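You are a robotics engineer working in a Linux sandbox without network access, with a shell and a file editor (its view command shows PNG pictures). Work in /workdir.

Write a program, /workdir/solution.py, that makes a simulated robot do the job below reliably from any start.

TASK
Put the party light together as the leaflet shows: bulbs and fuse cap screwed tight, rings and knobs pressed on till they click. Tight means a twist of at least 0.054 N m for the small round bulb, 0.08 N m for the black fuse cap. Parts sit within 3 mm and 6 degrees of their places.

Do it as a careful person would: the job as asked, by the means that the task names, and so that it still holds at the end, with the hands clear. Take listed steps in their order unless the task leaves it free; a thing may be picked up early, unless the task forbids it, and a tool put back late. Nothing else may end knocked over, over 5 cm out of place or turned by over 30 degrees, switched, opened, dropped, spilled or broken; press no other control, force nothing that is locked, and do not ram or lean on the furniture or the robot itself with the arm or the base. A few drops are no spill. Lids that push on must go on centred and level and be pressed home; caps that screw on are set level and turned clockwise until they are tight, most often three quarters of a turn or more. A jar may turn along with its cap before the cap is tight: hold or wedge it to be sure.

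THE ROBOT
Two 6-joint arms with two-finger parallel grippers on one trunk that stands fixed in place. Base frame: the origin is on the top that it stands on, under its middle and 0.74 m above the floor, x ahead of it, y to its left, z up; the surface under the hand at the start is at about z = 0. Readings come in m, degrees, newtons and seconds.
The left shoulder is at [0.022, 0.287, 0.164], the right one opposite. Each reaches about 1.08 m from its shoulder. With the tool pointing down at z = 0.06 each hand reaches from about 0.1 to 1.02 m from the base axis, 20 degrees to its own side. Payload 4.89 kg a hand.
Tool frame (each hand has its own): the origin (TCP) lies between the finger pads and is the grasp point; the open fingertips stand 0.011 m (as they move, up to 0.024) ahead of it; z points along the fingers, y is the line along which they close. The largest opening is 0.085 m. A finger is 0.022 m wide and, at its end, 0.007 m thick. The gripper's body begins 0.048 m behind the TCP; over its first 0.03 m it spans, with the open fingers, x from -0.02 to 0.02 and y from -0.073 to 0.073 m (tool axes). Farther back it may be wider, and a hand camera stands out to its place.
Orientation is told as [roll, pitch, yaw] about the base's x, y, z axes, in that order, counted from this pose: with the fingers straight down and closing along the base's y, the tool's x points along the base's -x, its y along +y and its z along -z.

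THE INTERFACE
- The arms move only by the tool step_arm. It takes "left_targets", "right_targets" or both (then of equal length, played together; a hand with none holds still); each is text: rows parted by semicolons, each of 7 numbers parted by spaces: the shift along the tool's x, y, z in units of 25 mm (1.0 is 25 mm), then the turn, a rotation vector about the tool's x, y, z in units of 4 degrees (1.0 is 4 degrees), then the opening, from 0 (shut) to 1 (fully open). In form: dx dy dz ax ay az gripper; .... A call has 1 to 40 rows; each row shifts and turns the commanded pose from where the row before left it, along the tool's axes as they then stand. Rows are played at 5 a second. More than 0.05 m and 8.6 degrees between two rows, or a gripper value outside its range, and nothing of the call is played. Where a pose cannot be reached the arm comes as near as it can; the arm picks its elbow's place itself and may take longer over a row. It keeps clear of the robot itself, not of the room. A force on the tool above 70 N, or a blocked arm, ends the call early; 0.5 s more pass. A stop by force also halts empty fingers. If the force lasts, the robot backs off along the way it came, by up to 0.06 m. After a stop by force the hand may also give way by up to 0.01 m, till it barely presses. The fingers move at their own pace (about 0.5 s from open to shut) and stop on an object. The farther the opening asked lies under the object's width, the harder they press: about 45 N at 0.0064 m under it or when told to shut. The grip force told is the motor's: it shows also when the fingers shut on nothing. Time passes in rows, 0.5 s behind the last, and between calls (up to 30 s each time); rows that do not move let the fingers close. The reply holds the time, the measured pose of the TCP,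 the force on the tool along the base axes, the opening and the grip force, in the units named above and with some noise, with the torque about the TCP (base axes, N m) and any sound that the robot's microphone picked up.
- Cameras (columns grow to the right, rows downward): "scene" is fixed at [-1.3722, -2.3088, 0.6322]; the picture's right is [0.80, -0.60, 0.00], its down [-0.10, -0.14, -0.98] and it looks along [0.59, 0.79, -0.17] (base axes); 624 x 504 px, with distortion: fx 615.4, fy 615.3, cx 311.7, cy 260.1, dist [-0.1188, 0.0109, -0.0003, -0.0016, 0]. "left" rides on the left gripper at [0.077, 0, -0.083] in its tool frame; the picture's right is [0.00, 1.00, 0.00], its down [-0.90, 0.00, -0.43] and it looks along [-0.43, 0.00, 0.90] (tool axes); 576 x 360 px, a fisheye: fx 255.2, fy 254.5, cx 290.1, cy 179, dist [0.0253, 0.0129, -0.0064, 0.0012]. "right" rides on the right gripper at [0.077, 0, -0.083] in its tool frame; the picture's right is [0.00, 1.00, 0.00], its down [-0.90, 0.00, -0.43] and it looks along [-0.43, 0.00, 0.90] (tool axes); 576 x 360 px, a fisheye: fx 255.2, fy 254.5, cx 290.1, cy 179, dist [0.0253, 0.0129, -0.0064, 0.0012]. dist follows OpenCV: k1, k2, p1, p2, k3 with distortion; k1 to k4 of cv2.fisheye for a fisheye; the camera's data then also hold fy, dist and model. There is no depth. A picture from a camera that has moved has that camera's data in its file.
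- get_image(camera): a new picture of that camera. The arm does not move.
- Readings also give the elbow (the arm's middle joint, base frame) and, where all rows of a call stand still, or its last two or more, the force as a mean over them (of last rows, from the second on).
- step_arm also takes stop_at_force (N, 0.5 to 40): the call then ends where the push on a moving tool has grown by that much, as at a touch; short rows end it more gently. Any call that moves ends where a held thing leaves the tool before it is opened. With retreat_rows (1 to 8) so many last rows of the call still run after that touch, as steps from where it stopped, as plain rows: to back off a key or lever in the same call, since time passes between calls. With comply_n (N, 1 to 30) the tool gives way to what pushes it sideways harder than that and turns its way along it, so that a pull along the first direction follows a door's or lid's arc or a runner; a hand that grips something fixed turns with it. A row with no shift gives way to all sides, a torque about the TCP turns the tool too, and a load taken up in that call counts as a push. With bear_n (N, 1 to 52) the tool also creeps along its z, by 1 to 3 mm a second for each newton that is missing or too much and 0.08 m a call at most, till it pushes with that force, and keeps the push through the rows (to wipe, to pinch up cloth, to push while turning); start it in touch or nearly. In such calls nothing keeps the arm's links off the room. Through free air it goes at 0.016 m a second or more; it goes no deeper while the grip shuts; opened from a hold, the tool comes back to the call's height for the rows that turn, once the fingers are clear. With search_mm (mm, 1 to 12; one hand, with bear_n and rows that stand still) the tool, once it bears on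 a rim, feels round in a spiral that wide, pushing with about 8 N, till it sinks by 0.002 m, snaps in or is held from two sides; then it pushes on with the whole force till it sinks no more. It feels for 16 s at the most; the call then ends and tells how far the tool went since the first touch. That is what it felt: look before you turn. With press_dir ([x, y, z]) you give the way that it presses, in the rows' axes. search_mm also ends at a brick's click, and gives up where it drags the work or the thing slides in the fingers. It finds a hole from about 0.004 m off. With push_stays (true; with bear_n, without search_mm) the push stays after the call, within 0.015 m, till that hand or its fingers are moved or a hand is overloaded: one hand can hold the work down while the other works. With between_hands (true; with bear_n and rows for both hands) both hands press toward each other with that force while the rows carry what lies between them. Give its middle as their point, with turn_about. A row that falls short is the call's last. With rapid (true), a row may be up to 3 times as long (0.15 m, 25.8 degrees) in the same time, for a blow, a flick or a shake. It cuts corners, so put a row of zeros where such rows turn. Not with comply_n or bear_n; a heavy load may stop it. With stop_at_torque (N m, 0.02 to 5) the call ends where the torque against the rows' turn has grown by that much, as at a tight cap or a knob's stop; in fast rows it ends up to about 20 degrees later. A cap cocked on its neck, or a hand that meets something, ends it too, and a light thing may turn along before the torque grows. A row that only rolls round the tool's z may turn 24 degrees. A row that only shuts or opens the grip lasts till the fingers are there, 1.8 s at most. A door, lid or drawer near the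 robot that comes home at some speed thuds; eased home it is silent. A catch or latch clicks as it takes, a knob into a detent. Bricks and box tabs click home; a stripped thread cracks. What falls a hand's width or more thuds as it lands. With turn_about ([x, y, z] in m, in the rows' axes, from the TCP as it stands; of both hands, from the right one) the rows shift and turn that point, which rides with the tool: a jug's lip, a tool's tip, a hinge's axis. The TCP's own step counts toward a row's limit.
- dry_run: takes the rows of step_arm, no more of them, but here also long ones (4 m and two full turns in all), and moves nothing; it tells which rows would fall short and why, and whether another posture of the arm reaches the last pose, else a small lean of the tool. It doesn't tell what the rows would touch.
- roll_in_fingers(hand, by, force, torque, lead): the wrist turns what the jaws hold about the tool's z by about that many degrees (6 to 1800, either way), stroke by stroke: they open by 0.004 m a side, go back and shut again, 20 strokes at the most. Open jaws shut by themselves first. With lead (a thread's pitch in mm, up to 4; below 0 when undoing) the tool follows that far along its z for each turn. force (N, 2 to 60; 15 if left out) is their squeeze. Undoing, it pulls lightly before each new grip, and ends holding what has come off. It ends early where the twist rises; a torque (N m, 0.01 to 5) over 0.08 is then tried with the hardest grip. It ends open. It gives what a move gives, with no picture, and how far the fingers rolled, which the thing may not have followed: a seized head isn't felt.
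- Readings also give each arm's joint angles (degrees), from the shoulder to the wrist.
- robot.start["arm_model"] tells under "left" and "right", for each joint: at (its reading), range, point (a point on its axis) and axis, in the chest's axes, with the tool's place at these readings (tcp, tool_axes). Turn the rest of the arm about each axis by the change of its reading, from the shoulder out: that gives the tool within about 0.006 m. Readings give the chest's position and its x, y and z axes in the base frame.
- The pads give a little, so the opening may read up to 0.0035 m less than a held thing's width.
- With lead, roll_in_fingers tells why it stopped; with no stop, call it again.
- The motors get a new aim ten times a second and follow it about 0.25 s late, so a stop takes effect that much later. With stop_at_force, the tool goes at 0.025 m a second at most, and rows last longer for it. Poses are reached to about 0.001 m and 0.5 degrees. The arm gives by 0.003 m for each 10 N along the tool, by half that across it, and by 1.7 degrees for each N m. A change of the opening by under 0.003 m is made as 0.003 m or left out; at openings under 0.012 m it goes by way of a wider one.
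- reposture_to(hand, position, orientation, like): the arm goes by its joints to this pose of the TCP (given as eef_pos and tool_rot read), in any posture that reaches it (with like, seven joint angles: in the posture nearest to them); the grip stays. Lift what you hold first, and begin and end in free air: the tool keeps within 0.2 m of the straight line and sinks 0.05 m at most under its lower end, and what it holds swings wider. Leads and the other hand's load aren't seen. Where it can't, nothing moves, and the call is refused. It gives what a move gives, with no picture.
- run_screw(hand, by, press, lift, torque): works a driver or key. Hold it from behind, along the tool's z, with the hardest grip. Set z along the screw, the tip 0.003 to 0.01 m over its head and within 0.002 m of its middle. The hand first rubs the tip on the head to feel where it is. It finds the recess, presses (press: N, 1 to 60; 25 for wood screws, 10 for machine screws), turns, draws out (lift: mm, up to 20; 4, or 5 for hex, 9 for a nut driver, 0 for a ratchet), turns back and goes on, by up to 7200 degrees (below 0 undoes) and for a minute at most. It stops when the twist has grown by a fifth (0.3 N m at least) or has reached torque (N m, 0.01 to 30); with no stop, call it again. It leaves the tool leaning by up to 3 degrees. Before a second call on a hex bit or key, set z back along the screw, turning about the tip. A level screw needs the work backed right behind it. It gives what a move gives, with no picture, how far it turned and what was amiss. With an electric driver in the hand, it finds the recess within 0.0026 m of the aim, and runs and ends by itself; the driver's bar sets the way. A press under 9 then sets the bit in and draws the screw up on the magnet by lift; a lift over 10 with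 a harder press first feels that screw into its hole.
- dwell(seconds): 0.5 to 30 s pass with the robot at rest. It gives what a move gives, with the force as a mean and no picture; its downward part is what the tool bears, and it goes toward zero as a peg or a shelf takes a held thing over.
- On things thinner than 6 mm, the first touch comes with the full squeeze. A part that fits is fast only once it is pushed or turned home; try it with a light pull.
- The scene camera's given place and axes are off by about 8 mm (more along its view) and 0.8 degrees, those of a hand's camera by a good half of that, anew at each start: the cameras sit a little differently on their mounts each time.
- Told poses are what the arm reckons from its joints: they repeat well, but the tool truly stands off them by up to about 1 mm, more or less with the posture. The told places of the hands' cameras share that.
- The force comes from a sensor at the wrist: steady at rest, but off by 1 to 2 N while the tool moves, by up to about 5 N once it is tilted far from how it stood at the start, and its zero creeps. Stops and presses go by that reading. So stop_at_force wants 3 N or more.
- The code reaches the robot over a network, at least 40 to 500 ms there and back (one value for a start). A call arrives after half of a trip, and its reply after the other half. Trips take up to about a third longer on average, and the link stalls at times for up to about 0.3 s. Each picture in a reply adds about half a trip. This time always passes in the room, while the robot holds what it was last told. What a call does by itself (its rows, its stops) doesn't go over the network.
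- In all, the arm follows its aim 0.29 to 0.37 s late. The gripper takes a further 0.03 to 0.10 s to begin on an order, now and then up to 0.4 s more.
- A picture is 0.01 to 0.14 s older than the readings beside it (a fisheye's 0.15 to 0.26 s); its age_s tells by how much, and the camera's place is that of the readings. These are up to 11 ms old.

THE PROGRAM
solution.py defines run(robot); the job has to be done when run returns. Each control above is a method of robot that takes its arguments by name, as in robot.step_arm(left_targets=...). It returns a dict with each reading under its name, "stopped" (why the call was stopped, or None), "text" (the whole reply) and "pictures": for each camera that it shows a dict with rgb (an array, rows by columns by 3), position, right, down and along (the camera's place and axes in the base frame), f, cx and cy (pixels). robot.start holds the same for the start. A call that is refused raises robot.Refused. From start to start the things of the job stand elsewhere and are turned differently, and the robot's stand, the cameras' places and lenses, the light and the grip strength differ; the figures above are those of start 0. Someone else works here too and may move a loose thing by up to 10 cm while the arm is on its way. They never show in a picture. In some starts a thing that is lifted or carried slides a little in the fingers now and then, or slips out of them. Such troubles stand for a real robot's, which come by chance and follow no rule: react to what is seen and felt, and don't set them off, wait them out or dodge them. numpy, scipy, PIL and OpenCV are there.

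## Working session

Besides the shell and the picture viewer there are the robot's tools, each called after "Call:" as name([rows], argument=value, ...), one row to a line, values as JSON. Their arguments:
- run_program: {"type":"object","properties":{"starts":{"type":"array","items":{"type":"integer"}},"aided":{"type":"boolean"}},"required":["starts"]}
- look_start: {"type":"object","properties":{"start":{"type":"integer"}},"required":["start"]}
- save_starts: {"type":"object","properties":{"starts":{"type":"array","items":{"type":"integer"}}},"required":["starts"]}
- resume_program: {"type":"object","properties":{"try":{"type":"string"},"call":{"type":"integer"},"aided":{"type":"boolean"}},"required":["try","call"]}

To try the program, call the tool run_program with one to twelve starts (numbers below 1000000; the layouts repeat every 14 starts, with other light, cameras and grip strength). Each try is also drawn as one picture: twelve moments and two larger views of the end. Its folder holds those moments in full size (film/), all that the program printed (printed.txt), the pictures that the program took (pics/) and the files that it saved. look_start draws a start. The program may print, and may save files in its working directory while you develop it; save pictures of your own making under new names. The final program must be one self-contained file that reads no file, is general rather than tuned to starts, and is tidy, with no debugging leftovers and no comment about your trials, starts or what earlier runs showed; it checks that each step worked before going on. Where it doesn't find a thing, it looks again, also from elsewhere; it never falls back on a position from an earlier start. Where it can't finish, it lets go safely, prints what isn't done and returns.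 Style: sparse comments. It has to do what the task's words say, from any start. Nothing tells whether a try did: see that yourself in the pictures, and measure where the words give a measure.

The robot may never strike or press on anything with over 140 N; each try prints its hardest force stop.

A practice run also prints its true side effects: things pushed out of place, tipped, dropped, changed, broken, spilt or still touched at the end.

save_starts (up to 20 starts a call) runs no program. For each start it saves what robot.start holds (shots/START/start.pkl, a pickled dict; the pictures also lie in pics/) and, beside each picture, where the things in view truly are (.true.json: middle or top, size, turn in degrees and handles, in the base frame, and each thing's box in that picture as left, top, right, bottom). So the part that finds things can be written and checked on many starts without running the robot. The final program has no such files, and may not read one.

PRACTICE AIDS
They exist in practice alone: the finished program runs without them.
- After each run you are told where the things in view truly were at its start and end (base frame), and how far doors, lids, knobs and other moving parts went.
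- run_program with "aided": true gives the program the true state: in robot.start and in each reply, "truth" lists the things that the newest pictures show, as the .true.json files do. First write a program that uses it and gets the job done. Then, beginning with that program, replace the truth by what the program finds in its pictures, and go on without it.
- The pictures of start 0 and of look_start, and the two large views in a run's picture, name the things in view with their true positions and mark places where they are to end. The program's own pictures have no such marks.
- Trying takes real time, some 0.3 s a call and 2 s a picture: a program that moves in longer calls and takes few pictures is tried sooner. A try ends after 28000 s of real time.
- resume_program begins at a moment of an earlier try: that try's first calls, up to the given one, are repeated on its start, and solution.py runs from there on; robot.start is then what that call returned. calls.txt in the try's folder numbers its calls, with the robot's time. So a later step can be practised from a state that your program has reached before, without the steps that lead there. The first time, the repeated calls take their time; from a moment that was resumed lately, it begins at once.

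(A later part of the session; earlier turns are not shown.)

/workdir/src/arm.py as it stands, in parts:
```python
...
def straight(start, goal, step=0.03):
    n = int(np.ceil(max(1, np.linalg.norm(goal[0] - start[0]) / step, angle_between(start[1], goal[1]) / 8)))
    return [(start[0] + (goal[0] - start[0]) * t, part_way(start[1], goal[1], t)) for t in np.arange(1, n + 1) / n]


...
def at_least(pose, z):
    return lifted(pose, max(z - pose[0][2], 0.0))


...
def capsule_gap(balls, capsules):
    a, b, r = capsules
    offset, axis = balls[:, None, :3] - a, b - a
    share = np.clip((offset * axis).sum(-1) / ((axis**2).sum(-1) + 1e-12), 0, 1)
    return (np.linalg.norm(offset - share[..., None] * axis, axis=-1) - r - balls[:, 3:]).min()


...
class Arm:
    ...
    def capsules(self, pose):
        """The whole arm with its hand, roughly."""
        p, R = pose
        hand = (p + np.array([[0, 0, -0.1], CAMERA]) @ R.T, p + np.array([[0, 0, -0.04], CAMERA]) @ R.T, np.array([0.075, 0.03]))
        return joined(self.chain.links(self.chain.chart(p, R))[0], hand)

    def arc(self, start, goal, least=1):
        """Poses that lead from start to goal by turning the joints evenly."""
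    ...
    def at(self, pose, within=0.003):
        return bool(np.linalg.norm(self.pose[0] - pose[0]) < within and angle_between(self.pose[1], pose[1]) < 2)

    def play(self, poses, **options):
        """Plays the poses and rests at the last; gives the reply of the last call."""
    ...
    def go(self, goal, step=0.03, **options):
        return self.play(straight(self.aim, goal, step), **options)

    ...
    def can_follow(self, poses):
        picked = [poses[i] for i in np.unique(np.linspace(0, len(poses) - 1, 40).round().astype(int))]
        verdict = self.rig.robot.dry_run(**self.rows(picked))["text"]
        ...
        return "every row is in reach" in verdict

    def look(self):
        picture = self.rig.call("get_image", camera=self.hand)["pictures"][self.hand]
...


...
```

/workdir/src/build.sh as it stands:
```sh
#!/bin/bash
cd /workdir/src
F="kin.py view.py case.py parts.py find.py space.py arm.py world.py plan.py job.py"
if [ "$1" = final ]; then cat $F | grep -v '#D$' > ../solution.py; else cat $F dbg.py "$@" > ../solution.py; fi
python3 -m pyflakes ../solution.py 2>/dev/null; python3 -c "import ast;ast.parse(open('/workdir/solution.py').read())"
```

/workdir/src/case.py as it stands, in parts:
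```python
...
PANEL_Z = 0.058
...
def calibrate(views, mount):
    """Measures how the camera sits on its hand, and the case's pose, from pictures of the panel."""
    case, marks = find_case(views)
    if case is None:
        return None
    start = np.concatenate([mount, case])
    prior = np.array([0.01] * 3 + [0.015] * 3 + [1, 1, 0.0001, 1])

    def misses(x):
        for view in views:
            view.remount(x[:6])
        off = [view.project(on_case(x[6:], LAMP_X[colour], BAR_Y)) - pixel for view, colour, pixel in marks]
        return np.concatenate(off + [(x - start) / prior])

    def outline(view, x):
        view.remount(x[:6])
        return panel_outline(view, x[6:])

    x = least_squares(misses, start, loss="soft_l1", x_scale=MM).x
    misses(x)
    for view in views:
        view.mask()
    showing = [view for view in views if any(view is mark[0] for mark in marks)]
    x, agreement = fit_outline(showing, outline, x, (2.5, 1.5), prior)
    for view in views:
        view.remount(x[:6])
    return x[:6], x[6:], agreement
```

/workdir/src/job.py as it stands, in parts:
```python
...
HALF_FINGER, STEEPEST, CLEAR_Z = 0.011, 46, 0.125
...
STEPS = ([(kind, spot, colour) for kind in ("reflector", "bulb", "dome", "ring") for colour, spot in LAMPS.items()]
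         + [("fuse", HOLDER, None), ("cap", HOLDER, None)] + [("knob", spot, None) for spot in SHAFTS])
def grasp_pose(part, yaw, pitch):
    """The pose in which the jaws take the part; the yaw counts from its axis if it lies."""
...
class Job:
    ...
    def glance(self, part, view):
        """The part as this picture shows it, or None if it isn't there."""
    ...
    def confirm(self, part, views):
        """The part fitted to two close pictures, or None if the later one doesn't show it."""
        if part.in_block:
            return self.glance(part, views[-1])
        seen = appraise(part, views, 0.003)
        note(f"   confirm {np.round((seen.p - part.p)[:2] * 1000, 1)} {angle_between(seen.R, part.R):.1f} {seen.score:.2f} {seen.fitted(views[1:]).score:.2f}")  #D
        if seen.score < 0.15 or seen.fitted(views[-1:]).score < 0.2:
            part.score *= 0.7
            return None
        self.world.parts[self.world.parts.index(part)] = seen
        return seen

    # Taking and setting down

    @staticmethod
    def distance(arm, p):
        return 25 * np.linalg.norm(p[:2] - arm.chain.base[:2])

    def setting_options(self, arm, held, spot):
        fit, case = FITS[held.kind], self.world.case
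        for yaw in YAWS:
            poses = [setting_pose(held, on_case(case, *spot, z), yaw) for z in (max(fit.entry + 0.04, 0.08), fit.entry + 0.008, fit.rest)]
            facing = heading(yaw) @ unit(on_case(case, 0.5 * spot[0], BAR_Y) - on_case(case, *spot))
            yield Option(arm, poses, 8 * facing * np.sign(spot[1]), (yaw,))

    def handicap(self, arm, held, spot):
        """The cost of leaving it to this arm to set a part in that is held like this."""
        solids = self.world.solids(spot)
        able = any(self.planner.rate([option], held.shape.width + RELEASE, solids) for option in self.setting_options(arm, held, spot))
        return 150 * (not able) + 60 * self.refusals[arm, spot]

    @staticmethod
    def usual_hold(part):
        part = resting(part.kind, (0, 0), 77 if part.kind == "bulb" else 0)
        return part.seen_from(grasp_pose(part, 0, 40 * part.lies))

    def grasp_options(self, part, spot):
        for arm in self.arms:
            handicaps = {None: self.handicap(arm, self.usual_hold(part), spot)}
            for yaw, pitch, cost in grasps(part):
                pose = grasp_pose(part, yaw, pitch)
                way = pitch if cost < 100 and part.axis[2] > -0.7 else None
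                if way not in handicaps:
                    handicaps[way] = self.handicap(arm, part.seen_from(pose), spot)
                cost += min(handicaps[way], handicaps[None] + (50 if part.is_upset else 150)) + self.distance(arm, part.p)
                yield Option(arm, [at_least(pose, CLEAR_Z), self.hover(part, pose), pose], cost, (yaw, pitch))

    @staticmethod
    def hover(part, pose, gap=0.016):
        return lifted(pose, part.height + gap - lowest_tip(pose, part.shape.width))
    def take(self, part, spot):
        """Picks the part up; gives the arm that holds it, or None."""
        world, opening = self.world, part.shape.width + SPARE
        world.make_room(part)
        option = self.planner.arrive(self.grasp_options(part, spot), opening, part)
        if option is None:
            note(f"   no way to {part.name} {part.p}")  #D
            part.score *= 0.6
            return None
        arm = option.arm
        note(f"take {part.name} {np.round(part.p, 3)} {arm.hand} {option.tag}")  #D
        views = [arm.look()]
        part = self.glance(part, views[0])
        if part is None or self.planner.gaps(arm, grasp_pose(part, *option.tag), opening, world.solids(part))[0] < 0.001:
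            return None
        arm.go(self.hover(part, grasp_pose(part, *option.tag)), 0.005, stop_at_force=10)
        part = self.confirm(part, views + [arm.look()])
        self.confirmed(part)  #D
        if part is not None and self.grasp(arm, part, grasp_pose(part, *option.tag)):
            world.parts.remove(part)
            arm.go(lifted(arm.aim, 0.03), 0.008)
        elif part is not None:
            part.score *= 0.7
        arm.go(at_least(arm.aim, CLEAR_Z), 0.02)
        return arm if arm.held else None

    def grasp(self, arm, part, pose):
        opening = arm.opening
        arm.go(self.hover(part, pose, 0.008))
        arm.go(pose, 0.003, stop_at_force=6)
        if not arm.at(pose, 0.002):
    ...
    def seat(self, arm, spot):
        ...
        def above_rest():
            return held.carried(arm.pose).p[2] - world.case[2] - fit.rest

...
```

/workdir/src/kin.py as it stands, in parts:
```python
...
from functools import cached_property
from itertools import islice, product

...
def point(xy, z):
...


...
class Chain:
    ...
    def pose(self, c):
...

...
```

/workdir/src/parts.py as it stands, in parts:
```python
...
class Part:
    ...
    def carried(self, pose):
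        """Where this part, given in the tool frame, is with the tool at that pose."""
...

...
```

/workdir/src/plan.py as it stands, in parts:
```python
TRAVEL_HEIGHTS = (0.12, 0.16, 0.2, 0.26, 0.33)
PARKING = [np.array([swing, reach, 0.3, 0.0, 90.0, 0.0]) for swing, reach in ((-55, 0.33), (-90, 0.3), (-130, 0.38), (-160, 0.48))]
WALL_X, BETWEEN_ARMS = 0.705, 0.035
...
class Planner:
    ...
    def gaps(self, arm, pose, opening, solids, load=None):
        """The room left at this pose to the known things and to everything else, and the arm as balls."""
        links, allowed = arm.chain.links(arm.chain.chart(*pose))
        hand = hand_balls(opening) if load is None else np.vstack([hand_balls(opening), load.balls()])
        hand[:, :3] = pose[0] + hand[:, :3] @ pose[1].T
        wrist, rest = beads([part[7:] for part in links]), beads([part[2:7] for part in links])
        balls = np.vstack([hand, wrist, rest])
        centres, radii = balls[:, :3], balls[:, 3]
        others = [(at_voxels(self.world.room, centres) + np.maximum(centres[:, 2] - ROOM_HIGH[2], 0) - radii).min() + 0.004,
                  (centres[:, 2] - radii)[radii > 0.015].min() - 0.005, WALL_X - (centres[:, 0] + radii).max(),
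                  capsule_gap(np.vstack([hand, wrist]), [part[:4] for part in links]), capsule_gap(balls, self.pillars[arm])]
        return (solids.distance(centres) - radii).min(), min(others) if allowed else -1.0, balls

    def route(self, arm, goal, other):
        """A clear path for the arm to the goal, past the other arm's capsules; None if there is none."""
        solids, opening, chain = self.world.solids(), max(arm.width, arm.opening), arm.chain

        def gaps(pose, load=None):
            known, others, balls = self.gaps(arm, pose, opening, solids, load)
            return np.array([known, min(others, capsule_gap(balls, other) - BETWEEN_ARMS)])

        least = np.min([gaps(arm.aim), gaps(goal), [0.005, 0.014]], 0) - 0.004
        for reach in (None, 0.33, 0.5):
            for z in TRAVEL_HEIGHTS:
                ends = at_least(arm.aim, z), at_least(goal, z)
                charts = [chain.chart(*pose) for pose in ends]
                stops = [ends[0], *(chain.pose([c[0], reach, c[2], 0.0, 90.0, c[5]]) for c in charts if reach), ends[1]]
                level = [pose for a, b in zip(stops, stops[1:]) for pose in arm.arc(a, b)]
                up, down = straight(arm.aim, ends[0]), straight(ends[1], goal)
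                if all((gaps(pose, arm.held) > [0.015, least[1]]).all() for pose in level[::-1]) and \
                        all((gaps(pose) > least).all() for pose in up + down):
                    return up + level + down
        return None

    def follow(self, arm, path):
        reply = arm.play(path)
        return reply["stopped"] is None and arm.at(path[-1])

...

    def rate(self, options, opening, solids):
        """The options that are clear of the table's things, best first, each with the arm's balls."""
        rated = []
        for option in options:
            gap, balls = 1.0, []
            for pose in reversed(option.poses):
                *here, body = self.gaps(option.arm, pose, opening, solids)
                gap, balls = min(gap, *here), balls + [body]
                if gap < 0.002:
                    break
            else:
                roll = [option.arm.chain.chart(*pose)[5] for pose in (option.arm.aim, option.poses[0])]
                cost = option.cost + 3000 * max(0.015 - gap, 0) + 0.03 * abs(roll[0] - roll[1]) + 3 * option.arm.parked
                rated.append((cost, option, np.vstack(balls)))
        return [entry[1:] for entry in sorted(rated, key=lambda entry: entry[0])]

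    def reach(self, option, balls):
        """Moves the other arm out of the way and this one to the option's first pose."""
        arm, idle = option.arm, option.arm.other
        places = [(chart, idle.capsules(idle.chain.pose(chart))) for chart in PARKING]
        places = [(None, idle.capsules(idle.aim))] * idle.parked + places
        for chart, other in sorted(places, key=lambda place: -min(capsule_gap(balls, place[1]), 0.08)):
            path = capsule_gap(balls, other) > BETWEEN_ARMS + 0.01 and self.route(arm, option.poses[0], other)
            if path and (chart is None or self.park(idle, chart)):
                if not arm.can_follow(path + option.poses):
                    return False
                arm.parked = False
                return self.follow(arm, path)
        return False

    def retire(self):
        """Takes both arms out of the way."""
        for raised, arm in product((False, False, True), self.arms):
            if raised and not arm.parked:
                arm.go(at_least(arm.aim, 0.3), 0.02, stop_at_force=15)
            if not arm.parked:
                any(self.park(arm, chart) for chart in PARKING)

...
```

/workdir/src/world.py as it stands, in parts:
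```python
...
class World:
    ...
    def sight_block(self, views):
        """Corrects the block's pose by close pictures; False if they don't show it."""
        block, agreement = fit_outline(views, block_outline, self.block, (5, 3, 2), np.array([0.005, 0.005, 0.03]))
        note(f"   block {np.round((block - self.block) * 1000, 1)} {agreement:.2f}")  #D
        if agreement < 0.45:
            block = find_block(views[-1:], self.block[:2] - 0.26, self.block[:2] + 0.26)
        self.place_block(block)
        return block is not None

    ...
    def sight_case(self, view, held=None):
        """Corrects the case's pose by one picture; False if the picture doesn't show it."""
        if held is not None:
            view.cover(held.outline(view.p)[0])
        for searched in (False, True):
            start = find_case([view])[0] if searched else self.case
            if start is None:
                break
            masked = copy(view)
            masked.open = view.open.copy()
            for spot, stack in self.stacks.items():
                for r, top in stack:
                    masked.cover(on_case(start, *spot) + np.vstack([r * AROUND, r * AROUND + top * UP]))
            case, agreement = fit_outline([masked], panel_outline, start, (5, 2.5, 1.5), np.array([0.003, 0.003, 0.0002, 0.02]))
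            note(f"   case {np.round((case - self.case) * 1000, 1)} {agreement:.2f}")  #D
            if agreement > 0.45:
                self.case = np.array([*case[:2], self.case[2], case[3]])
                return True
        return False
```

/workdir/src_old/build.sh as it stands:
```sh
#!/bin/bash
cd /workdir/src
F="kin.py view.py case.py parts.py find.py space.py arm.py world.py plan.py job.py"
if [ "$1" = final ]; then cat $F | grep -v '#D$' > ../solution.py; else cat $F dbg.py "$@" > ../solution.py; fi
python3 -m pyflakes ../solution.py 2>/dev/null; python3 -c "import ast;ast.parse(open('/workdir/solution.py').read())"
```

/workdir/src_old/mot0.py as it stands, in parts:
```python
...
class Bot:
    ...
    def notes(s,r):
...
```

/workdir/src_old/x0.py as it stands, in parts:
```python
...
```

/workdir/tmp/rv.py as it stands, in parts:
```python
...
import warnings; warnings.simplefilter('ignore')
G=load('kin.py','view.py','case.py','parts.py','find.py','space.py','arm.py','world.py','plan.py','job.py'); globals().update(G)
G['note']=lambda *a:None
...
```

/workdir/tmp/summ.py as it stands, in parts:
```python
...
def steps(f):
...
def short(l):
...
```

View /workdir/tmp/m1.png

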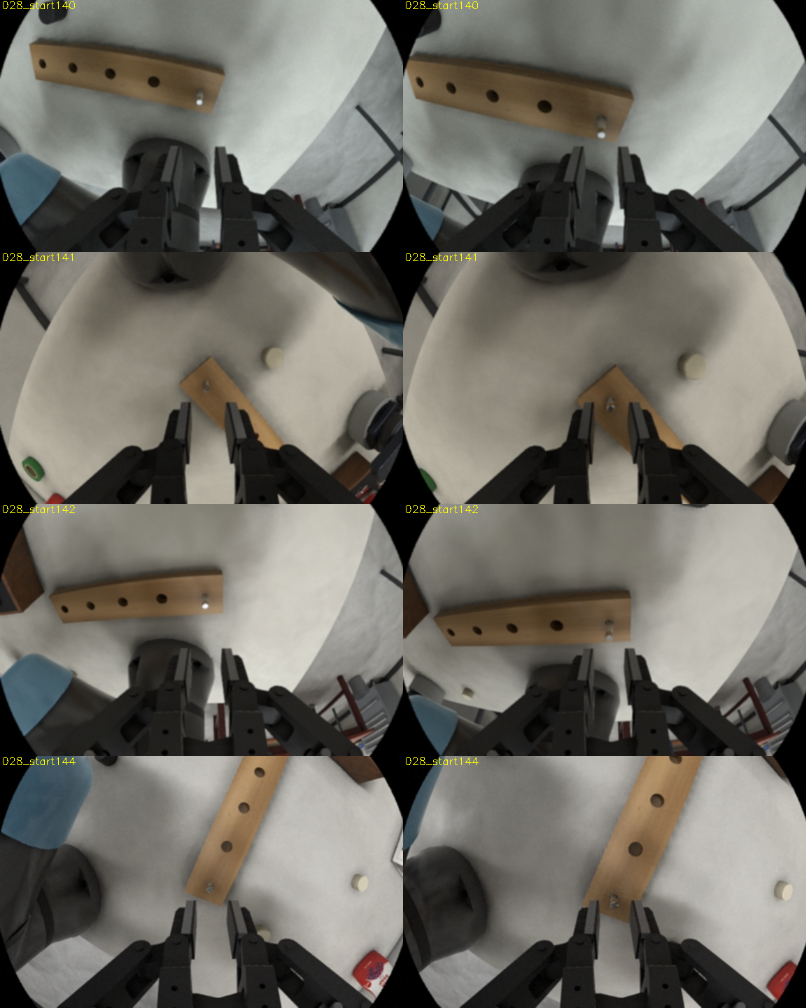

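```bash
cd /workdir/src && python3 - <<'E'
import re
def sub(f,a,b,n=1):
    s=open(f).read(); assert s.count(a)>=1,(f,a); 
    if n==1: assert s.count(a)==1,(f,a,s.count(a))
    open(f,'w').write(s.replace(a,b))
# constant panel height
sub('case.py','    return x[:6], x[6:], agreement','    return x[:6], np.append(point(x[6:8], PANEL_Z), x[9]), agreement')
sub('world.py','self.case = np.array([*case[:2], self.case[2], case[3]])','self.case = np.append(point(case, PANEL_Z), case[3])')
sub('job.py','held.carried(arm.pose).p[2] - world.case[2] - fit.rest','held.carried(arm.pose).p[2] - PANEL_Z - fit.rest')
sub('world.py','if agreement < 0.45:\n            block =','if agreement < 0.33:\n            block =')
s=open('plan.py').read()
a=s.index('    def route(self'); b=s.index('    def follow(self')
s=s[:a]+'''    @staticmethod
    def berth(arm, pose):
        """The arm at this pose as capsules, widened from its shoulder on by the room that the other one leaves it."""
        a, b, r = arm.capsules(pose)
        return a, b, r + BETWEEN_ARMS * (np.arange(len(r)) > 2)

    def routes(self, arm, goal, other):
        """Clear paths for the arm to the goal, past the other arm's berth: the lowest one of each sort."""
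        solids, opening, chain = self.world.solids(), max(arm.width, arm.opening), arm.chain

        def gaps(pose, load=None):
            known, others, balls = self.gaps(arm, pose, opening, solids, load)
            return np.array([known, min(others, capsule_gap(balls, other))])

        least = np.min([gaps(arm.aim), gaps(goal), [0.005, 0.014]], 0) - 0.004
        for rises_first, reach in ((True, None), (True, 0.33), (True, 0.5), (False, 0.33)):
            for z in TRAVEL_HEIGHTS:
                ends = at_least(arm.aim, z * rises_first), at_least(goal, z)
                charts = [chain.chart(*pose) for pose in ends]
                stops = [ends[0], *(chain.pose([c[0], reach, max(c[2], z), 0.0, 90.0, c[5]]) for c in charts if reach), ends[1]]
                level = [pose for a, b in zip(stops, stops[1:]) for pose in arm.arc(a, b)]
                up, down = straight(arm.aim, ends[0]), straight(ends[1], goal)
                if all((gaps(pose, arm.held) > [0.015, least[1]]).all() for pose in level[::-1]) and \\
                        all((gaps(pose) > least).all() for pose in up + down):
                    yield up + level + down
                    break

'''+s[b:]
a=s.index('    def follow(self'); b=s.index('    def rate(self')
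s=s[:a]+'''    @staticmethod
    def follow(arm, paths, then=()):
        """Moves the arm along the first of the paths that it can follow, along with the poses that come then."""
        path = next((path for path in paths if arm.can_follow([*path, *then])), None)
        if path is None:
            return False
        arm.parked = False
        return arm.play(path)["stopped"] is None and arm.at(path[-1])

    def park(self, arm, chart):
        arrived = self.follow(arm, self.routes(arm, arm.chain.pose(chart), self.berth(arm.other, arm.other.aim)))
        arm.parked |= arrived
        return arrived

'''+s[b:]
a=s.index('    def reach(self'); b=s.index('    def retire(self')
s=s[:a]+'''    def reach(self, option, balls):
        """Moves the other arm out of the way and this one to the option's first pose."""
        arm, idle = option.arm, option.arm.other
        places = [(None, self.berth(idle, idle.aim))] * idle.parked + [(c, self.berth(idle, idle.chain.pose(c))) for c in PARKING]
        for chart, other in sorted(places, key=lambda place: -min(capsule_gap(balls, place[1]), 0.045)):
            paths, trial = tee(self.routes(arm, option.poses[0], other))
            if capsule_gap(balls, other) > 0.005 and any(trial) and (chart is None or self.park(idle, chart)):
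                return self.follow(arm, paths, option.poses)
        return False

'''+s[b:]
s=s.replace("capsule_gap(np.vstack([hand, wrist]), [part[:4] for part in links]),","capsule_gap(np.vstack([hand, wrist]), [part[:4] for part in links]) - 0.02,")
open('plan.py','w').write(s)
sub('kin.py','from itertools import islice, product','from itertools import islice, product, tee')
sub('job.py','''        elif part is not None:
            part.score *= 0.7
        arm.go(at_least(arm.aim, CLEAR_Z), 0.02)
        return arm if arm.held else None''','''        arm.go(at_least(arm.aim, CLEAR_Z), 0.02)
        if arm.held is None:
            seen = self.glance(seen or part, arm.look())
            if seen is not None:
                seen.score *= 0.7
            return None
        return arm''')
sub('job.py','''        part = self.confirm(part, views + [arm.look()])
        self.confirmed(part)  #D
        if part is not None and self.grasp(arm, part, grasp_pose(part, *option.tag)):
            world.parts.remove(part)''','''        seen = self.confirm(part, views + [arm.look()])
        self.confirmed(seen)  #D
        if seen is not None and self.grasp(arm, seen, grasp_pose(seen, *option.tag)):
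            world.parts.remove(seen)''')
sub('job.py','''.score < 0.2:
            part.score *= 0.7
            return None''','''.score < 0.2:
            return None''')
E
sed -n '/def gaps/,/def berth/p' plan.py; sed -n '/def take/,/def grasp(/p' job.py
```

```text
    def gaps(self, arm, pose, opening, solids, load=None):
        """The room left at this pose to the known things and to everything else, and the arm as balls."""
        links, allowed = arm.chain.links(arm.chain.chart(*pose))
        hand = hand_balls(opening) if load is None else np.vstack([hand_balls(opening), load.balls()])
        hand[:, :3] = pose[0] + hand[:, :3] @ pose[1].T
        wrist, rest = beads([part[7:] for part in links]), beads([part[2:7] for part in links])
        balls = np.vstack([hand, wrist, rest])
        centres, radii = balls[:, :3], balls[:, 3]
        others = [(at_voxels(self.world.room, centres) + np.maximum(centres[:, 2] - ROOM_HIGH[2], 0) - radii).min() + 0.004,
                  (centres[:, 2] - radii)[radii > 0.015].min() - 0.005, WALL_X - (centres[:, 0] + radii).max(),
                  capsule_gap(np.vstack([hand, wrist]), [part[:4] for part in links]) - 0.02, capsule_gap(balls, self.pillars[arm])]
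        return (solids.distance(centres) - radii).min(), min(others) if allowed else -1.0, balls

    @staticmethod
    def berth(arm, pose):
        def gaps(pose, load=None):
            known, others, balls = self.gaps(arm, pose, opening, solids, load)
            return np.array([known, min(others, capsule_gap(balls, other))])

        least = np.min([gaps(arm.aim), gaps(goal), [0.005, 0.014]], 0) - 0.004
        for rises_first, reach in ((True, None), (True, 0.33), (True, 0.5), (False, 0.33)):
            for z in TRAVEL_HEIGHTS:
                ends = at_least(arm.aim, z * rises_first), at_least(goal, z)
                charts = [chain.chart(*pose) for pose in ends]
                stops = [ends[0], *(chain.pose([c[0], reach, max(c[2], z), 0.0, 90.0, c[5]]) for c in charts if reach), ends[1]]
                level = [pose for a, b in zip(stops, stops[1:]) for pose in arm.arc(a, b)]
                up, down = straight(arm.aim, ends[0]), straight(ends[1], goal)
                if all((gaps(pose, arm.held) > [0.015, least[1]]).all() for pose in level[::-1]) and \
                        all((gaps(pose) > least).all() for pose in up + down):
                    yield up + level + down
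                    break

    @staticmethod
    def follow(arm, paths, then=()):
        """Moves the arm along the first of the paths that it can follow, along with the poses that come then."""
        path = next((path for path in paths if arm.can_follow([*path, *then])), None)
        if path is None:
            return False
        arm.parked = False
        return arm.play(path)["stopped"] is None and arm.at(path[-1])

    def park(self, arm, chart):
        arrived = self.follow(arm, self.routes(arm, arm.chain.pose(chart), self.berth(arm.other, arm.other.aim)))
        arm.parked |= arrived
        return arrived

    def rate(self, options, opening, solids):
        """The options that are clear of the table's things, best first, each with the arm's balls."""
        rated = []
        for option in options:
            gap, balls = 1.0, []
            for pose in reversed(option.poses):
                *here, body = self.gaps(option.arm, pose, opening, solids)
                gap, balls = min(gap, *here), balls + [body]
                if gap < 0.002:
                    break
            else:
                roll = [option.arm.chain.chart(*pose)[5] for pose in (option.arm.aim, option.poses[0])]
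                cost = option.cost + 3000 * max(0.015 - gap, 0) + 0.03 * abs(roll[0] - roll[1]) + 3 * option.arm.parked
                rated.append((cost, option, np.vstack(balls)))
        return [entry[1:] for entry in sorted(rated, key=lambda entry: entry[0])]

    def reach(self, option, balls):
        """Moves the other arm out of the way and this one to the option's first pose."""
        arm, idle = option.arm, option.arm.other
        places = [(None, self.berth(idle, idle.aim))] * idle.parked + [(c, self.berth(idle, idle.chain.pose(c))) for c in PARKING]
        for chart, other in sorted(places, key=lambda place: -min(capsule_gap(balls, place[1]), 0.045)):
            paths, trial = tee(self.routes(arm, option.poses[0], other))
            if capsule_gap(balls, other) > 0.005 and any(trial) and (chart is None or self.park(idle, chart)):
                return self.follow(arm, paths, option.poses)
        return False

    def retire(self):
        """Takes both arms out of the way."""
        for raised, arm in product((False, False, True), self.arms):
            if raised and not arm.parked:
                arm.go(at_least(arm.aim, 0.3), 0.02, stop_at_force=15)
            if not arm.parked:
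                any(self.park(arm, chart) for chart in PARKING)

    def arrive(self, options, opening, without=None):
        """Takes an arm to the best option that works; None if none does."""
        rated = self.rate(options, opening, self.world.solids(without))[:60]
        for afresh in (False, True) if rated else ():
            if afresh:
                self.retire()
            for option, balls in rated:
                if option.arm.held is None:
                    option.arm.opening = opening
                if self.reach(option, balls):
                    return option
        return None
    def take(self, part, spot):
        """Picks the part up; gives the arm that holds it, or None."""
        world, opening = self.world, part.shape.width + SPARE
        world.make_room(part)
        option = self.planner.arrive(self.grasp_options(part, spot), opening, part)
        if option is None:
            note(f"   no way to {part.name} {part.p}")  #D
            part.score *= 0.6
            return None
        arm = option.arm
        note(f"take {part.name} {np.round(part.p, 3)} {arm.hand} {option.tag}")  #D
        views = [arm.look()]
        part = self.glance(part, views[0])
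        if part is None or self.planner.gaps(arm, grasp_pose(part, *option.tag), opening, world.solids(part))[0] < 0.001:
            return None
        arm.go(self.hover(part, grasp_pose(part, *option.tag)), 0.005, stop_at_force=10)
        seen = self.confirm(part, views + [arm.look()])
        self.confirmed(seen)  #D
        if seen is not None and self.grasp(arm, seen, grasp_pose(seen, *option.tag)):
            world.parts.remove(seen)
            arm.go(lifted(arm.aim, 0.03), 0.008)
        arm.go(at_least(arm.aim, CLEAR_Z), 0.02)
        if arm.held is None:
            seen = self.glance(seen or part, arm.look())
            if seen is not None:
                seen.score *= 0.7
            return None
        return arm

    def grasp(self, arm, part, pose):
```

```bash
cd /workdir && grep -h "^take" runs/028*/notes.txt | grep -v "take bulb" | grep -v ", 0)" ; cat src/x0.py; cat > src/x1.py <<'E'

_grasps = grasps
_n = [0]
def grasps(part):
    want = (40, 33, 40, 25, -25)[(len(STEP_LOG)) % 5]
    for yaw, pitch, cost in _grasps(part):
        yield yaw, pitch, (cost if part.lies or part.is_upset else 1.5 * abs(pitch - want))
STEP_LOG = []
_fp2 = Job.fit_part
def _fit_part2(self, *a):
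    r = _fp2(self, *a); STEP_LOG.append(a); return r
Job.fit_part = _fit_part2
STEPS[:] = [s for s in STEPS if s[0] != 'bulb' and s[2] in (None, 'red', 'blue', 'green')]
E
src/build.sh x1.py
```

```text
take reflector [0.221 0.221 0.   ] left (30, 12)
take reflector [0.295 0.429 0.   ] left (-15, 12)
take green dome [0.193 0.347 0.   ] left (-90, 40)
take ring [ 0.043 -0.302  0.   ] right (105, 40)
take fuse [ 0.228 -0.436  0.005] right (-165, -15)
take reflector [0.191 0.385 0.   ] left (-15, 33)
take reflector [0.122 0.314 0.   ] left (-75, 33)
take reflector [0.27  0.494 0.   ] left (90, 12)
take green dome [0.211 0.564 0.   ] left (75, 12)
take ring [ 0.298 -0.331  0.   ] right (-15, 12)
take fuse [ 0.163 -0.261  0.005] right (45, 12)
take fuse [ 0.164 -0.261  0.005] right (45, 12)
take cap [ 0.543 -0.149  0.   ] right (90, -15)
take knob [ 0.084 -0.225  0.   ] right (75, 12)
take reflector [0.226 0.238 0.   ] left (45, 12)
take blue dome [0.26  0.378 0.   ] left (15, 12)
take ring [ 0.132 -0.567  0.   ] right (-75, 25)
take fuse [ 0.215 -0.478  0.005] right (-180, -15)
take knob [ 0.018 -0.172  0.   ] right (15, 12)
take reflector [0.163 0.529 0.   ] left (45, 25)
take reflector [0.29  0.341 0.   ] left (60, 12)
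take reflector [0.236 0.464 0.   ] left (-165, -15)
take reflector [0.16  0.252 0.   ] left (-45, 12)
take reflector [0.261 0.396 0.   ] left (15, 12)
take green dome [0.227 0.511 0.   ] left (30, 12)
take ring [0.442 0.057 0.   ] right (15, 12)
take fuse [ 0.255 -0.292  0.005] right (-60, 12)
take cap [ 0.049 -0.207  0.   ] right (60, 12)
take reflector [0.436 0.265 0.   ] left (-30, -15)
take reflector [0.146 0.316 0.   ] left (-30, 33)
take reflector [0.255 0.474 0.   ] left (0, 12)
take red dome [0.198 0.539 0.   ] left (-165, -15)
take fuse [ 0.227 -0.33   0.005] right (15, 12)
take knob [ 0.142 -0.308  0.   ] right (-120, -25)
take reflector [0.179 0.423 0.   ] left (-15, 40)
take reflector [0.07  0.305 0.   ] left (-90, 40)

STEPS[:] = [s for s in STEPS if s[2] in ("red", None) and s[0] != 'bulb'][:-1]
_seat, DROPPED = Job.seat, []
def seat(self, arm, spot):
    if STEP in DROPPED: return _seat(self, arm, spot)
    DROPPED.append(STEP[:])
    rng = np.random.default_rng(int(abs(self.world.case[0]) * 1e6) + len(DROPPED))
    pitch = rng.choice([0, 50, 70, 85]) if arm.held.kind in ('dome', 'fuse') else rng.choice([55, 70, 85, 95])
    options = [Option(arm, [(point(s, 0.13), tool_axes(yaw, pitch))], -400 * r + rng.uniform(0, 5)) for s, r in self.world.free_spots() for yaw in YAWS]
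    self.planner.arrive(options, arm.held.shape.width + RELEASE)
    note(f'   DROP pitch {pitch} at {np.round(arm.pose[0], 3)}')
    arm.grip(arm.held.shape.width + 0.01)
    arm.play([arm.aim] * 5)
    raise Slipped(arm)
Job.seat = seat
_fp2 = Job.fit_part
def _fp3(self, *a):
    try: _fp2(self, *a)
    except Stuck as e:
        note(f'   STUCK {e}'); print('stuck', a[0], e); self.clear_away()
Job.fit_part = _fp3
_rec = recognise
def recognise(kind, colour, xy, views):
    part = _rec(kind, colour, xy, views)
    d, t = true_of(JOB[0], part)
    if d is not None: note(f"   TRUE rec {np.round(d * 1000, 1)} tilt {t['tilt']} yaw {t['yaw']}")
    return part
JOB = []
_ji = Job.__init__
def _jinit(self, robot): _ji(self, robot); JOB.append(self)
Job.__init__ = _jinit
```

Call:
run_program(starts=[146,140,143,141], aided=true)

```text
start 146: the program ran to its end; ended at 1355 s after 601 calls; force stops 0; side effects: none; picture: runs/030_start146/film.png
truly, at the start (base frame, m): party light case middle [0.305, 0.14, 0.039], turned -90.0 degrees; lamp reflector middle [0.18, 0.184, 0.007], turned -155.0 degrees; red lamp dome middle [0.357, 0.407, 0.026], turned -106.0 degrees; lamp reflector middle [0.068, 0.305, 0.007], turned -91.0 degrees; yellow lamp dome middle [0.425, 0.506, 0.026], turned 27.0 degrees; lamp reflector middle [0.177, 0.109, 0.007], turned -65.0 degrees; green lamp dome middle [0.185, 0.508, 0.026], turned 95.0 degrees; lamp reflector middle [0.177, 0.423, 0.007], turned -144.0 degrees; blue lamp dome middle [0.326, 0.582, 0.026], turned 12.0 degrees; cartridge fuse middle [0.244, -0.279, 0.021], turned -104.0 degrees; small round bulb middle [0.178, 0.033, 0.01], turned -45.0 degrees; chrome dome ring middle [0.447, 0.082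, 0.007], turned 114.0 degrees; small round bulb middle [0.374, -0.155, 0.01], turned -108.0 degrees; chrome dome ring middle [0.383, -0.225, 0.007], turned -79.0 degrees; small round bulb middle [0.473, -0.207, 0.01], turned 135.0 degrees; chrome dome ring middle [0.444, -0.123, 0.007], turned 15.0 degrees
truly, at the end (base frame, m): party light case middle [0.305, 0.14, 0.039], turned -90.0 degrees; red lamp dome middle [0.333, 0.272, 0.09], turned -61.0 degrees; lamp reflector middle [0.068, 0.305, 0.007], turned -91.0 degrees; yellow lamp dome middle [0.425, 0.506, 0.026], turned 27.0 degrees; green lamp dome middle [0.332, 0.096, 0.09], turned -100.0 degrees; blue lamp dome middle [0.332, 0.008, 0.09], turned -153.0 degrees; cartridge fuse middle [0.258, 0.008, 0.074], turned 1.0 degrees; small round bulb middle [0.178, 0.033, 0.01], turned -45.0 degrees; chrome dome ring middle [0.447, 0.082, 0.007], turned 114.0 degrees; small round bulb middle [0.374, -0.155, 0.01], turned -108.0 degrees; chrome dome ring middle [0.332, 0.272, 0.065], turned 85.0 degrees; small round bulb middle [0.473, -0.207, 0.01], turned 135.0 degrees; chrome dome ring middle [0.331, 0.096, 0.065], turned -168.0 degrees; small round bulb middle [0.16, -0.32, 0.01], turned -121.0 degrees; chrome dome ring middle [0.331, 0.008, 0.065], turned -173.0 degrees; cream control knob middle [0.259, 0.2, 0.069], turned -126.0 degrees
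left 0 sim 1355.1 real 1725

start 140: the program ran to its end; ended at 3349 s after 1126 calls; force stops 0; side effects: none; picture: runs/030_start140/film.png
truly, at the start (base frame, m): party light case middle [0.353, -0.007, 0.039], turned -91.0 degrees; lamp reflector middle [0.296, 0.43, 0.007], turned -86.0 degrees; red lamp dome middle [0.013, 0.198, 0.026], turned -86.0 degrees; lamp reflector middle [0.151, 0.114, 0.007], turned 126.0 degrees; yellow lamp dome middle [0.398, 0.278, 0.026], turned -11.0 degrees; lamp reflector middle [0.222, 0.222, 0.007], turned -121.0 degrees; green lamp dome middle [0.193, 0.348, 0.026], turned -37.0 degrees; lamp reflector middle [0.348, 0.359, 0.007], turned 133.0 degrees; blue lamp dome middle [0.311, 0.266, 0.026], turned 170.0 degrees; cartridge fuse middle [0.228, -0.436, 0.021], turned -90.0 degrees; small round bulb middle [0.218, -0.045, 0.01], turned -107.0 degrees; chrome dome ring middle [0.162, 0.036, 0.007], turned -94.0 degrees; small round bulb middle [0.348, -0.246, 0.01], turned -153.0 degrees; chrome dome ring middle [0.358, -0.503, 0.007], turned -81.0 degrees; small round bulb middle [0.157, -0.326, 0.01], turned 144.0 degrees; chrome dome ring middle [0.119, -0.078, 0.007], turned -45.0 degrees
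truly, at the end (base frame, m): party light case middle [0.353, -0.007, 0.039], turned -91.0 degrees; lamp reflector middle [0.296, 0.43, 0.007], turned -86.0 degrees; red lamp dome middle [0.384, 0.125, 0.09], turned 83.0 degrees; yellow lamp dome middle [0.398, 0.278, 0.026], turned -11.0 degrees; lamp reflector middle [0.377, -0.139, 0.071], turned 89.0 degrees; green lamp dome middle [0.379, -0.052, 0.09], turned -173.0 degrees; blue lamp dome middle [0.15, -0.128, 0.026], turned -9.0 degrees; small round bulb middle [0.218, -0.045, 0.01], turned -107.0 degrees; chrome dome ring middle [0.383, 0.124, 0.065], turned 87.0 degrees; small round bulb middle [0.348, -0.246, 0.01], turned -153.0 degrees; chrome dome ring middle [0.15, -0.129, 0.007], turned -44.0 degrees; small round bulb middle [0.145, -0.526, 0.01], turned 56.0 degrees; chrome dome ring middle [0.379, -0.052, 0.065], turned 54.0 degrees; small round bulb middle [0.157, -0.326, 0.01], turned 144.0 degrees; chrome dome ring middle [0.15, -0.13, 0.02], turned -157.0 degrees; cream control knob middle [0.392, -0.339, 0.009], turned -142.0 degrees
Stopped: the ring doesn't go in. Not done: blue ring, fuse, cap, knob, knob
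left 5 sim 3348.7 real 6427

start 143: the program ran to its end; ended at 1012 s after 434 calls; force stops 0; side effects: none; picture: runs/030_start143/film.png
truly, at the start (base frame, m): party light case middle [0.328, 0.051, 0.039], turned -90.0 degrees; lamp reflector middle [0.235, 0.463, 0.007], turned -43.0 degrees; red lamp dome middle [0.178, 0.338, 0.026], turned 72.0 degrees; lamp reflector middle [0.144, 0.145, 0.007], turned 175.0 degrees; yellow lamp dome middle [0.35, 0.446, 0.026], turned -107.0 degrees; lamp reflector middle [0.163, 0.528, 0.007], turned -27.0 degrees; green lamp dome middle [0.056, 0.115, 0.026], turned -14.0 degrees; lamp reflector middle [0.291, 0.34, 0.007], turned -75.0 degrees; blue lamp dome middle [0.425, 0.315, 0.026], turned -101.0 degrees; cartridge fuse middle [0.218, -0.403, 0.021], turned -89.0 degrees; small round bulb middle [0.12, -0.065, 0.01], turned 77.0 degrees; chrome dome ring middle [0.446, -0.302, 0.007], turned -125.0 degrees; small round bulb middle [0.211, 0.155, 0.01], turned -37.0 degrees; chrome dome ring middle [0.271, -0.496, 0.007], turned -67.0 degrees; small round bulb middle [0.195, 0.04, 0.01], turned 108.0 degrees; chrome dome ring middle [0.389, -0.199, 0.007], turned -176.0 degrees
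truly, at the end (base frame, m): party light case middle [0.328, 0.052, 0.039], turned -90.0 degrees; red lamp dome middle [0.354, 0.183, 0.09], turned 163.0 degrees; yellow lamp dome middle [0.35, 0.446, 0.026], turned -107.0 degrees; green lamp dome middle [0.355, 0.007, 0.09], turned -13.0 degrees; lamp reflector middle [0.291, 0.34, 0.007], turned -75.0 degrees; blue lamp dome middle [0.355, -0.08, 0.09], turned 96.0 degrees; small round bulb middle [0.12, -0.065, 0.01], turned 77.0 degrees; chrome dome ring middle [0.446, -0.302, 0.007], turned -125.0 degrees; small round bulb middle [0.211, 0.155, 0.01], turned -37.0 degrees; chrome dome ring middle [0.355, 0.008, 0.065], turned 38.0 degrees; small round bulb middle [0.195, 0.04, 0.01], turned 108.0 degrees; chrome dome ring middle [0.354, 0.184, 0.065], turned -104.0 degrees; small round bulb middle [0.012, -0.217, 0.01], turned 165.0 degrees; chrome dome ring middle [0.355, -0.08, 0.065], turned 166.0 degrees; cream control knob middle [0.281, 0.111, 0.069], turned 131.0 degrees; cream control knob middle [0.281, 0.183, 0.069], turned 146.0 degrees
left 0 sim 1012.3 real 1312

start 141: the program ran to its end; ended at 1089 s after 458 calls; force stops 0; side effects: none; picture: runs/030_start141/film.png
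truly, at the start (base frame, m): party light case middle [0.229, 0.139, 0.039], turned 1.0 degrees; lamp reflector middle [0.4, 0.588, 0.007], turned -132.0 degrees; red lamp dome middle [0.317, 0.35, 0.026], turned 106.0 degrees; lamp reflector middle [0.269, 0.494, 0.007], turned -24.0 degrees; yellow lamp dome middle [0.309, 0.646, 0.026], turned -16.0 degrees; lamp reflector middle [0.191, 0.386, 0.007], turned -3.0 degrees; green lamp dome middle [0.211, 0.565, 0.026], turned 100.0 degrees; lamp reflector middle [0.122, 0.314, 0.007], turned 150.0 degrees; blue lamp dome middle [0.403, 0.355, 0.026], turned -87.0 degrees; cartridge fuse middle [0.163, -0.259, 0.021], turned -94.0 degrees; small round bulb middle [0.406, -0.138, 0.01], turned 171.0 degrees; chrome dome ring middle [0.563, -0.234, 0.007], turned 164.0 degrees; small round bulb middle [0.413, -0.01, 0.01], turned -160.0 degrees; chrome dome ring middle [0.298, -0.33, 0.007], turned 1.0 degrees; small round bulb middle [0.592, -0.153, 0.01], turned 76.0 degrees; chrome dome ring middle [0.303, -0.073, 0.007], turned -164.0 degrees
truly, at the end (base frame, m): party light case middle [0.229, 0.139, 0.039], turned 1.0 degrees; red lamp dome middle [0.098, 0.165, 0.09], turned -119.0 degrees; lamp reflector middle [0.269, 0.494, 0.007], turned -24.0 degrees; yellow lamp dome middle [0.309, 0.646, 0.026], turned -16.0 degrees; green lamp dome middle [0.272, 0.167, 0.09], turned -136.0 degrees; blue lamp dome middle [0.361, 0.168, 0.09], turned -147.0 degrees; cartridge fuse middle [0.362, 0.095, 0.074], turned 93.0 degrees; small round bulb middle [0.406, -0.138, 0.01], turned 171.0 degrees; chrome dome ring middle [0.097, 0.164, 0.065], turned 164.0 degrees; small round bulb middle [0.413, -0.01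, 0.01], turned -160.0 degrees; chrome dome ring middle [0.273, 0.167, 0.065], turned 51.0 degrees; small round bulb middle [0.592, -0.153, 0.01], turned 76.0 degrees; chrome dome ring middle [0.303, -0.073, 0.007], turned -164.0 degrees; small round bulb middle [0.257, -0.151, 0.01], turned -69.0 degrees; chrome dome ring middle [0.361, 0.168, 0.065], turned 41.0 degrees; cream control knob middle [0.17, 0.092, 0.069], turned -145.0 degrees
left 0 sim 1089.1 real 1406
```

```bash
cd /workdir/tmp && cat > t14.py <<'E'
import sys,re,glob
from summ import steps,short
for f in sorted(glob.glob(f'/workdir/runs/{sys.argv[1]}*/notes.txt')):
    print('#',f.split('/')[-2])
    for st in steps(f):
        if len(sys.argv)>3 and not re.search(sys.argv[3],st[0]): continue
        out=[' '.join(st[0].split()[1:2]+st[0].split()[-1:])]
        for l in st[1:]:
            l=short(l)
            m=re.match(r'take .*\] (\w)\w+ \((.*), (.*)\)',l)
            if m: out.append(f'{m[1].upper()}p{m[3]}')
            elif re.match(r'(grip|set) \[',l): out.append(l.replace('grip ','g').replace('set ','s'))
            elif l.startswith('hand [') and not any(o.startswith('h[') for o in out[-3:]): out.append(l.replace('hand ','h'))
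            elif l.startswith(('down','felt')): out.append(l[0]+l.split()[1])
            elif l.startswith(('LOST','lay','no way')): out.append(l[:6])
        print(' '.join(out)[:int(sys.argv[2])])
E
python3 t14.py 030 260
```

```text
# 030_start140
reflector 56 Lp40 g[-0.1 -0.1 -0.1] t0 h[0.3 -0.8 0.5] t0 d-0.2 s[0.7 0.3 -0.] t0
reflector 77 Lp33 g[0.3 -0.9 0.2] t0 h[-0.3 0.3 0.6] t0 d0.2 s[0.2 0.3 -0.] t0
reflector 96 Lp40 g[-0.1 0.6 -0.1] t0 h[0.3 -0.4 0.2] t0 d12.2 f-0.2 s[-2.1 0.2 -0.] t0
dome 116 Lp25 g[0.5 -0.4 0.2] t0 h[0.7 -0.1 0.3] t0 d-0.2 s[-0.5 -1.7 0.] t0
dome 136 Lp-25 g[-0.3 -0.3 0.1] t0 h[-0.5 0.1 0.1] t0 d-0.2 s[1.5 -0.2 0.] t0
dome 156 Lp40 g[-0.2 0.5 -0.2] t0 h[-0.1 0.3 0.1] t0 d0.0 s[-0.6 1.4 0.] t0
ring 176 Lp33 g[0.2 -0.2 -0.5] t0 h[0.7 -0.1 -0.] t0 d2.3 s[-0.6 0.3 0.2] t0
ring 206 Rp40 g[0.7 0.4 -0.1] t0 h[0.7 0.8 -0.] t0 d32.1 f-0.2 s[-1.3 -0. 0.2] t0
ring 237 Rp40 g[0.7 -0.3 -0.1] t0 h[-0.5 -0.6 0.7] t30 d35.3 f32.8 f33.7 f33.1 h[-1.2 0.4 5.5] t22 d33.4 f33.2 f33.1 LOST 0 Rp25 g[121.6 -237.8 -8.1] t0 h[-22.9 0.8 51.7] t0 d13.0 f12.7 f12.9 f12.9 h[-23.3 0.8 50.8] t0 d12.9 f12.9 f12.8 f12.7 h[-22.7 0.2 50.5]
# 030_start141
reflector 56 Lp40 g[-0.1 -0.4 -0.1] t0 h[0.6 -0.5 0.1] t0 d-0.0 s[0.3 -0.9 -0.] t0
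reflector 76 Rp33 g[-0.2 0.2 -0.1] t0 h[-0.5 0.3 -0.6] t0 d11.3 f0.3 s[0.3 -0.7 -0.] t0
reflector 99 Lp40 g[0.5 -0.2 0.4] t0 h[0.3 0. 0.1] t0 d0.0 s[-0.7 -0.7 -0.] t0
dome 120 Lp25 g[0.8 0.2 0.4] t0 h[1. 0.2 -0.3] t0 d-0.3 s[1.2 -0.8 0.] t0
dome 140 Lp-25 g[-0.7 0.2 0.3] t0 h[-0.7 0.1 0.2] t0 d0.1 s[1.2 0.7 0.] t0
dome 160 Lp40 g[0. 0.5 0.] t0 h[-0.6 -0.1 -0.4] t0 d0.4 s[-0.7 -1.6 0.] t0
ring 180 Rp33 g[0.5 0. -0.3] t0 h[-0.4 0.3 -0.5] t0 d0.6 s[-0.8 -0.4 0.2] t0
ring 212 Rp40 g[0.2 0.1 -0.5] t0 h[-0.6 -0.4 -0.6] t0 d2.4 s[-0.2 0.4 0.2] t0
ring 256 Rp25 g[-0.2 1. -0.6] t0 h[1. 0.3 -0.3] t0 d32.9 f0.1 s[0.4 -0. 0.2] t0
fuse 286 Rp-25 g[0.3 0.8 -0.2] t1 h[-0.9 0.1 0.5] t1 d17.8 f2.0 s[0.6 0.7 -0.] t0
cap 306 Rp40 d1.0
knob 336 Rp33 g[-1.1 0.8 -1.] t0 h[-333.6 -264.6 -122.9] t0 d8.5 f-0.3 s[266.3 -346.7 -61.] t0
knob 366 Rp40 g[0.5 0.3 0.1] t0 h[0.3 0.7 -0.5] t0 d8.4 f0.1 s[-0. 0.6 0.] t0
# 030_start143
reflector 56 Lp40 g[-0.1 -0.3 -0.1] t0 h[-0.5 0.8 -0.] t0 d11.3 f0.2 s[-2. 0.7 -0.] t0
reflector 77 Lp33 Lp33 g[0.2 0.6 0.1] t0 h[-0.1 -0.1 -0.2] t0 d0.1 s[-0.2 -0.4 -0.] t0
reflector 102 Lp40 g[0.2 -0.3 0.1] t0 h[-1.3 -0.4 -0.5] t4 d13.8 f1.0 s[-0.9 -0.7 -0.] t0
dome 123 Lp33 g[0.5 0.3 0.3] t0 h[-0.1 0.8 -0.2] t0 d-0.0 s[-0.9 -0.2 0.] t0
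dome 143 Lp-25 g[0.6 0.9 -0.3] t0 h[1. 0. -0.] t0 d0.0 s[-0.7 -0.2 0.] t0
dome 163 Lp40 g[0.2 0.7 0.2] t0 h[-0.1 0.1 -0.5] t0 d0.1 s[-0.9 2.2 0.] t0
ring 183 Rp33 g[-0.2 0.4 -0.7] t0 h[-0.1 -0.3 0.9] t2 d2.7 s[-0.4 1.2 0.2] t0
ring 214 Rp40 g[0.4 0. -0.3] t0 h[-0.2 -0.6 0.2] t0 d31.3 f0.9 s[-0.5 0.2 0.2] t0
ring 246 Rp25 g[-244.7 -141.7 -181.7] t0 h[32.8 61.5 79.6] t0 d-0.0 s[-1.3 88.2 -0.8] t0
fuse 276 Rp-25 g[-0.4 0.1 0.2] t1 h[-0.4 -0. -0.8] t1 d18.6 f-0.3 s[-0.6 -0.7 -0.] t0
cap 296 Rp40 d0.5
knob 323 Rp33 d7.5 f-0.9
knob 354 Rp40 d8.8 f-0.1
# 030_start146
reflector 59 Rp40 g[0.3 -0.4 0.3] t0 h[-2. -0.3 -0.6] t31 d19.0 f7.4 f7.4 f7.2 h[-1.2 0.1 -1.] t20 d18.1 f7.4 f6.6 f5.2 h[-1.3 0.2 -0.6] t16 d17.6 f6.9 f6.7 f5.4 lay do Lp40 g[0.5 0.3 0.4] t0 h[0.1 0.3 -0.1] t0 d11.3 f0.3 s[-1.9 0.2 -0.] t0
reflector 129 Lp33 g[-0.4 -0.2 -0.2] t0 h[0.2 -0. 0.] t0 d0.1 s[-0.1 0.1 -0.] t0
reflector 154 Lp40 g[0.6 0.4 0.5] t0 h[0.6 0.6 0.3] t0 d-0.2 s[-0.2 0.2 -0.] t0
dome 180 Lp25 g[0.7 -0.3 0.3] t0 h[0.8 0.1 -0.2] t0 d0.3 s[-1. -0.9 0.] t0
dome 200 Lp-25 g[-0.3 -0.4 0.1] t0 h[-0.2 0.7 0.4] t0 d0.1 s[0.8 -0.7 0.] t0
dome 220 Lp40 g[0. -0.4 0.] t0 h[-0.2 0.1 -0.3] t0 d-0.1 d0.1 s[-1.1 2. 0.] t0
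ring 245 Rp33 g[0.6 -0.3 -0.2] t0 h[0.9 -0.2 0.3] t1 d1.8 s[-0.9 0.2 0.2] t0
ring 278 Rp40 g[1.4 -0.2 0.5] t0 LOST 0 Rp40 g[0.5 -0.3 -0.2] t0 h[0. -0.3 0.4] t0 d32.6 f-0.0 s[-1.1 -0.2 0.2] t0
ring 362 Rp25 g[-372.7 -229.7 -176.3] t0 h[32.7 61. 79.8] t0 d33.3 f0.4 s[-1.1 87.9 -0.8] t0
fuse 398 Rp-25 g[-0.6 0.7 0.3] t2 h[-0.8 0.8 0.2] t2 d18.2 f0.0 s[-0.1 -0. -0.] t0
cap 418 Rp40 d0.7
knob 446 Rp33 d0.0
knob 476 Rp40 Rp40 d8.4 f0.4
```

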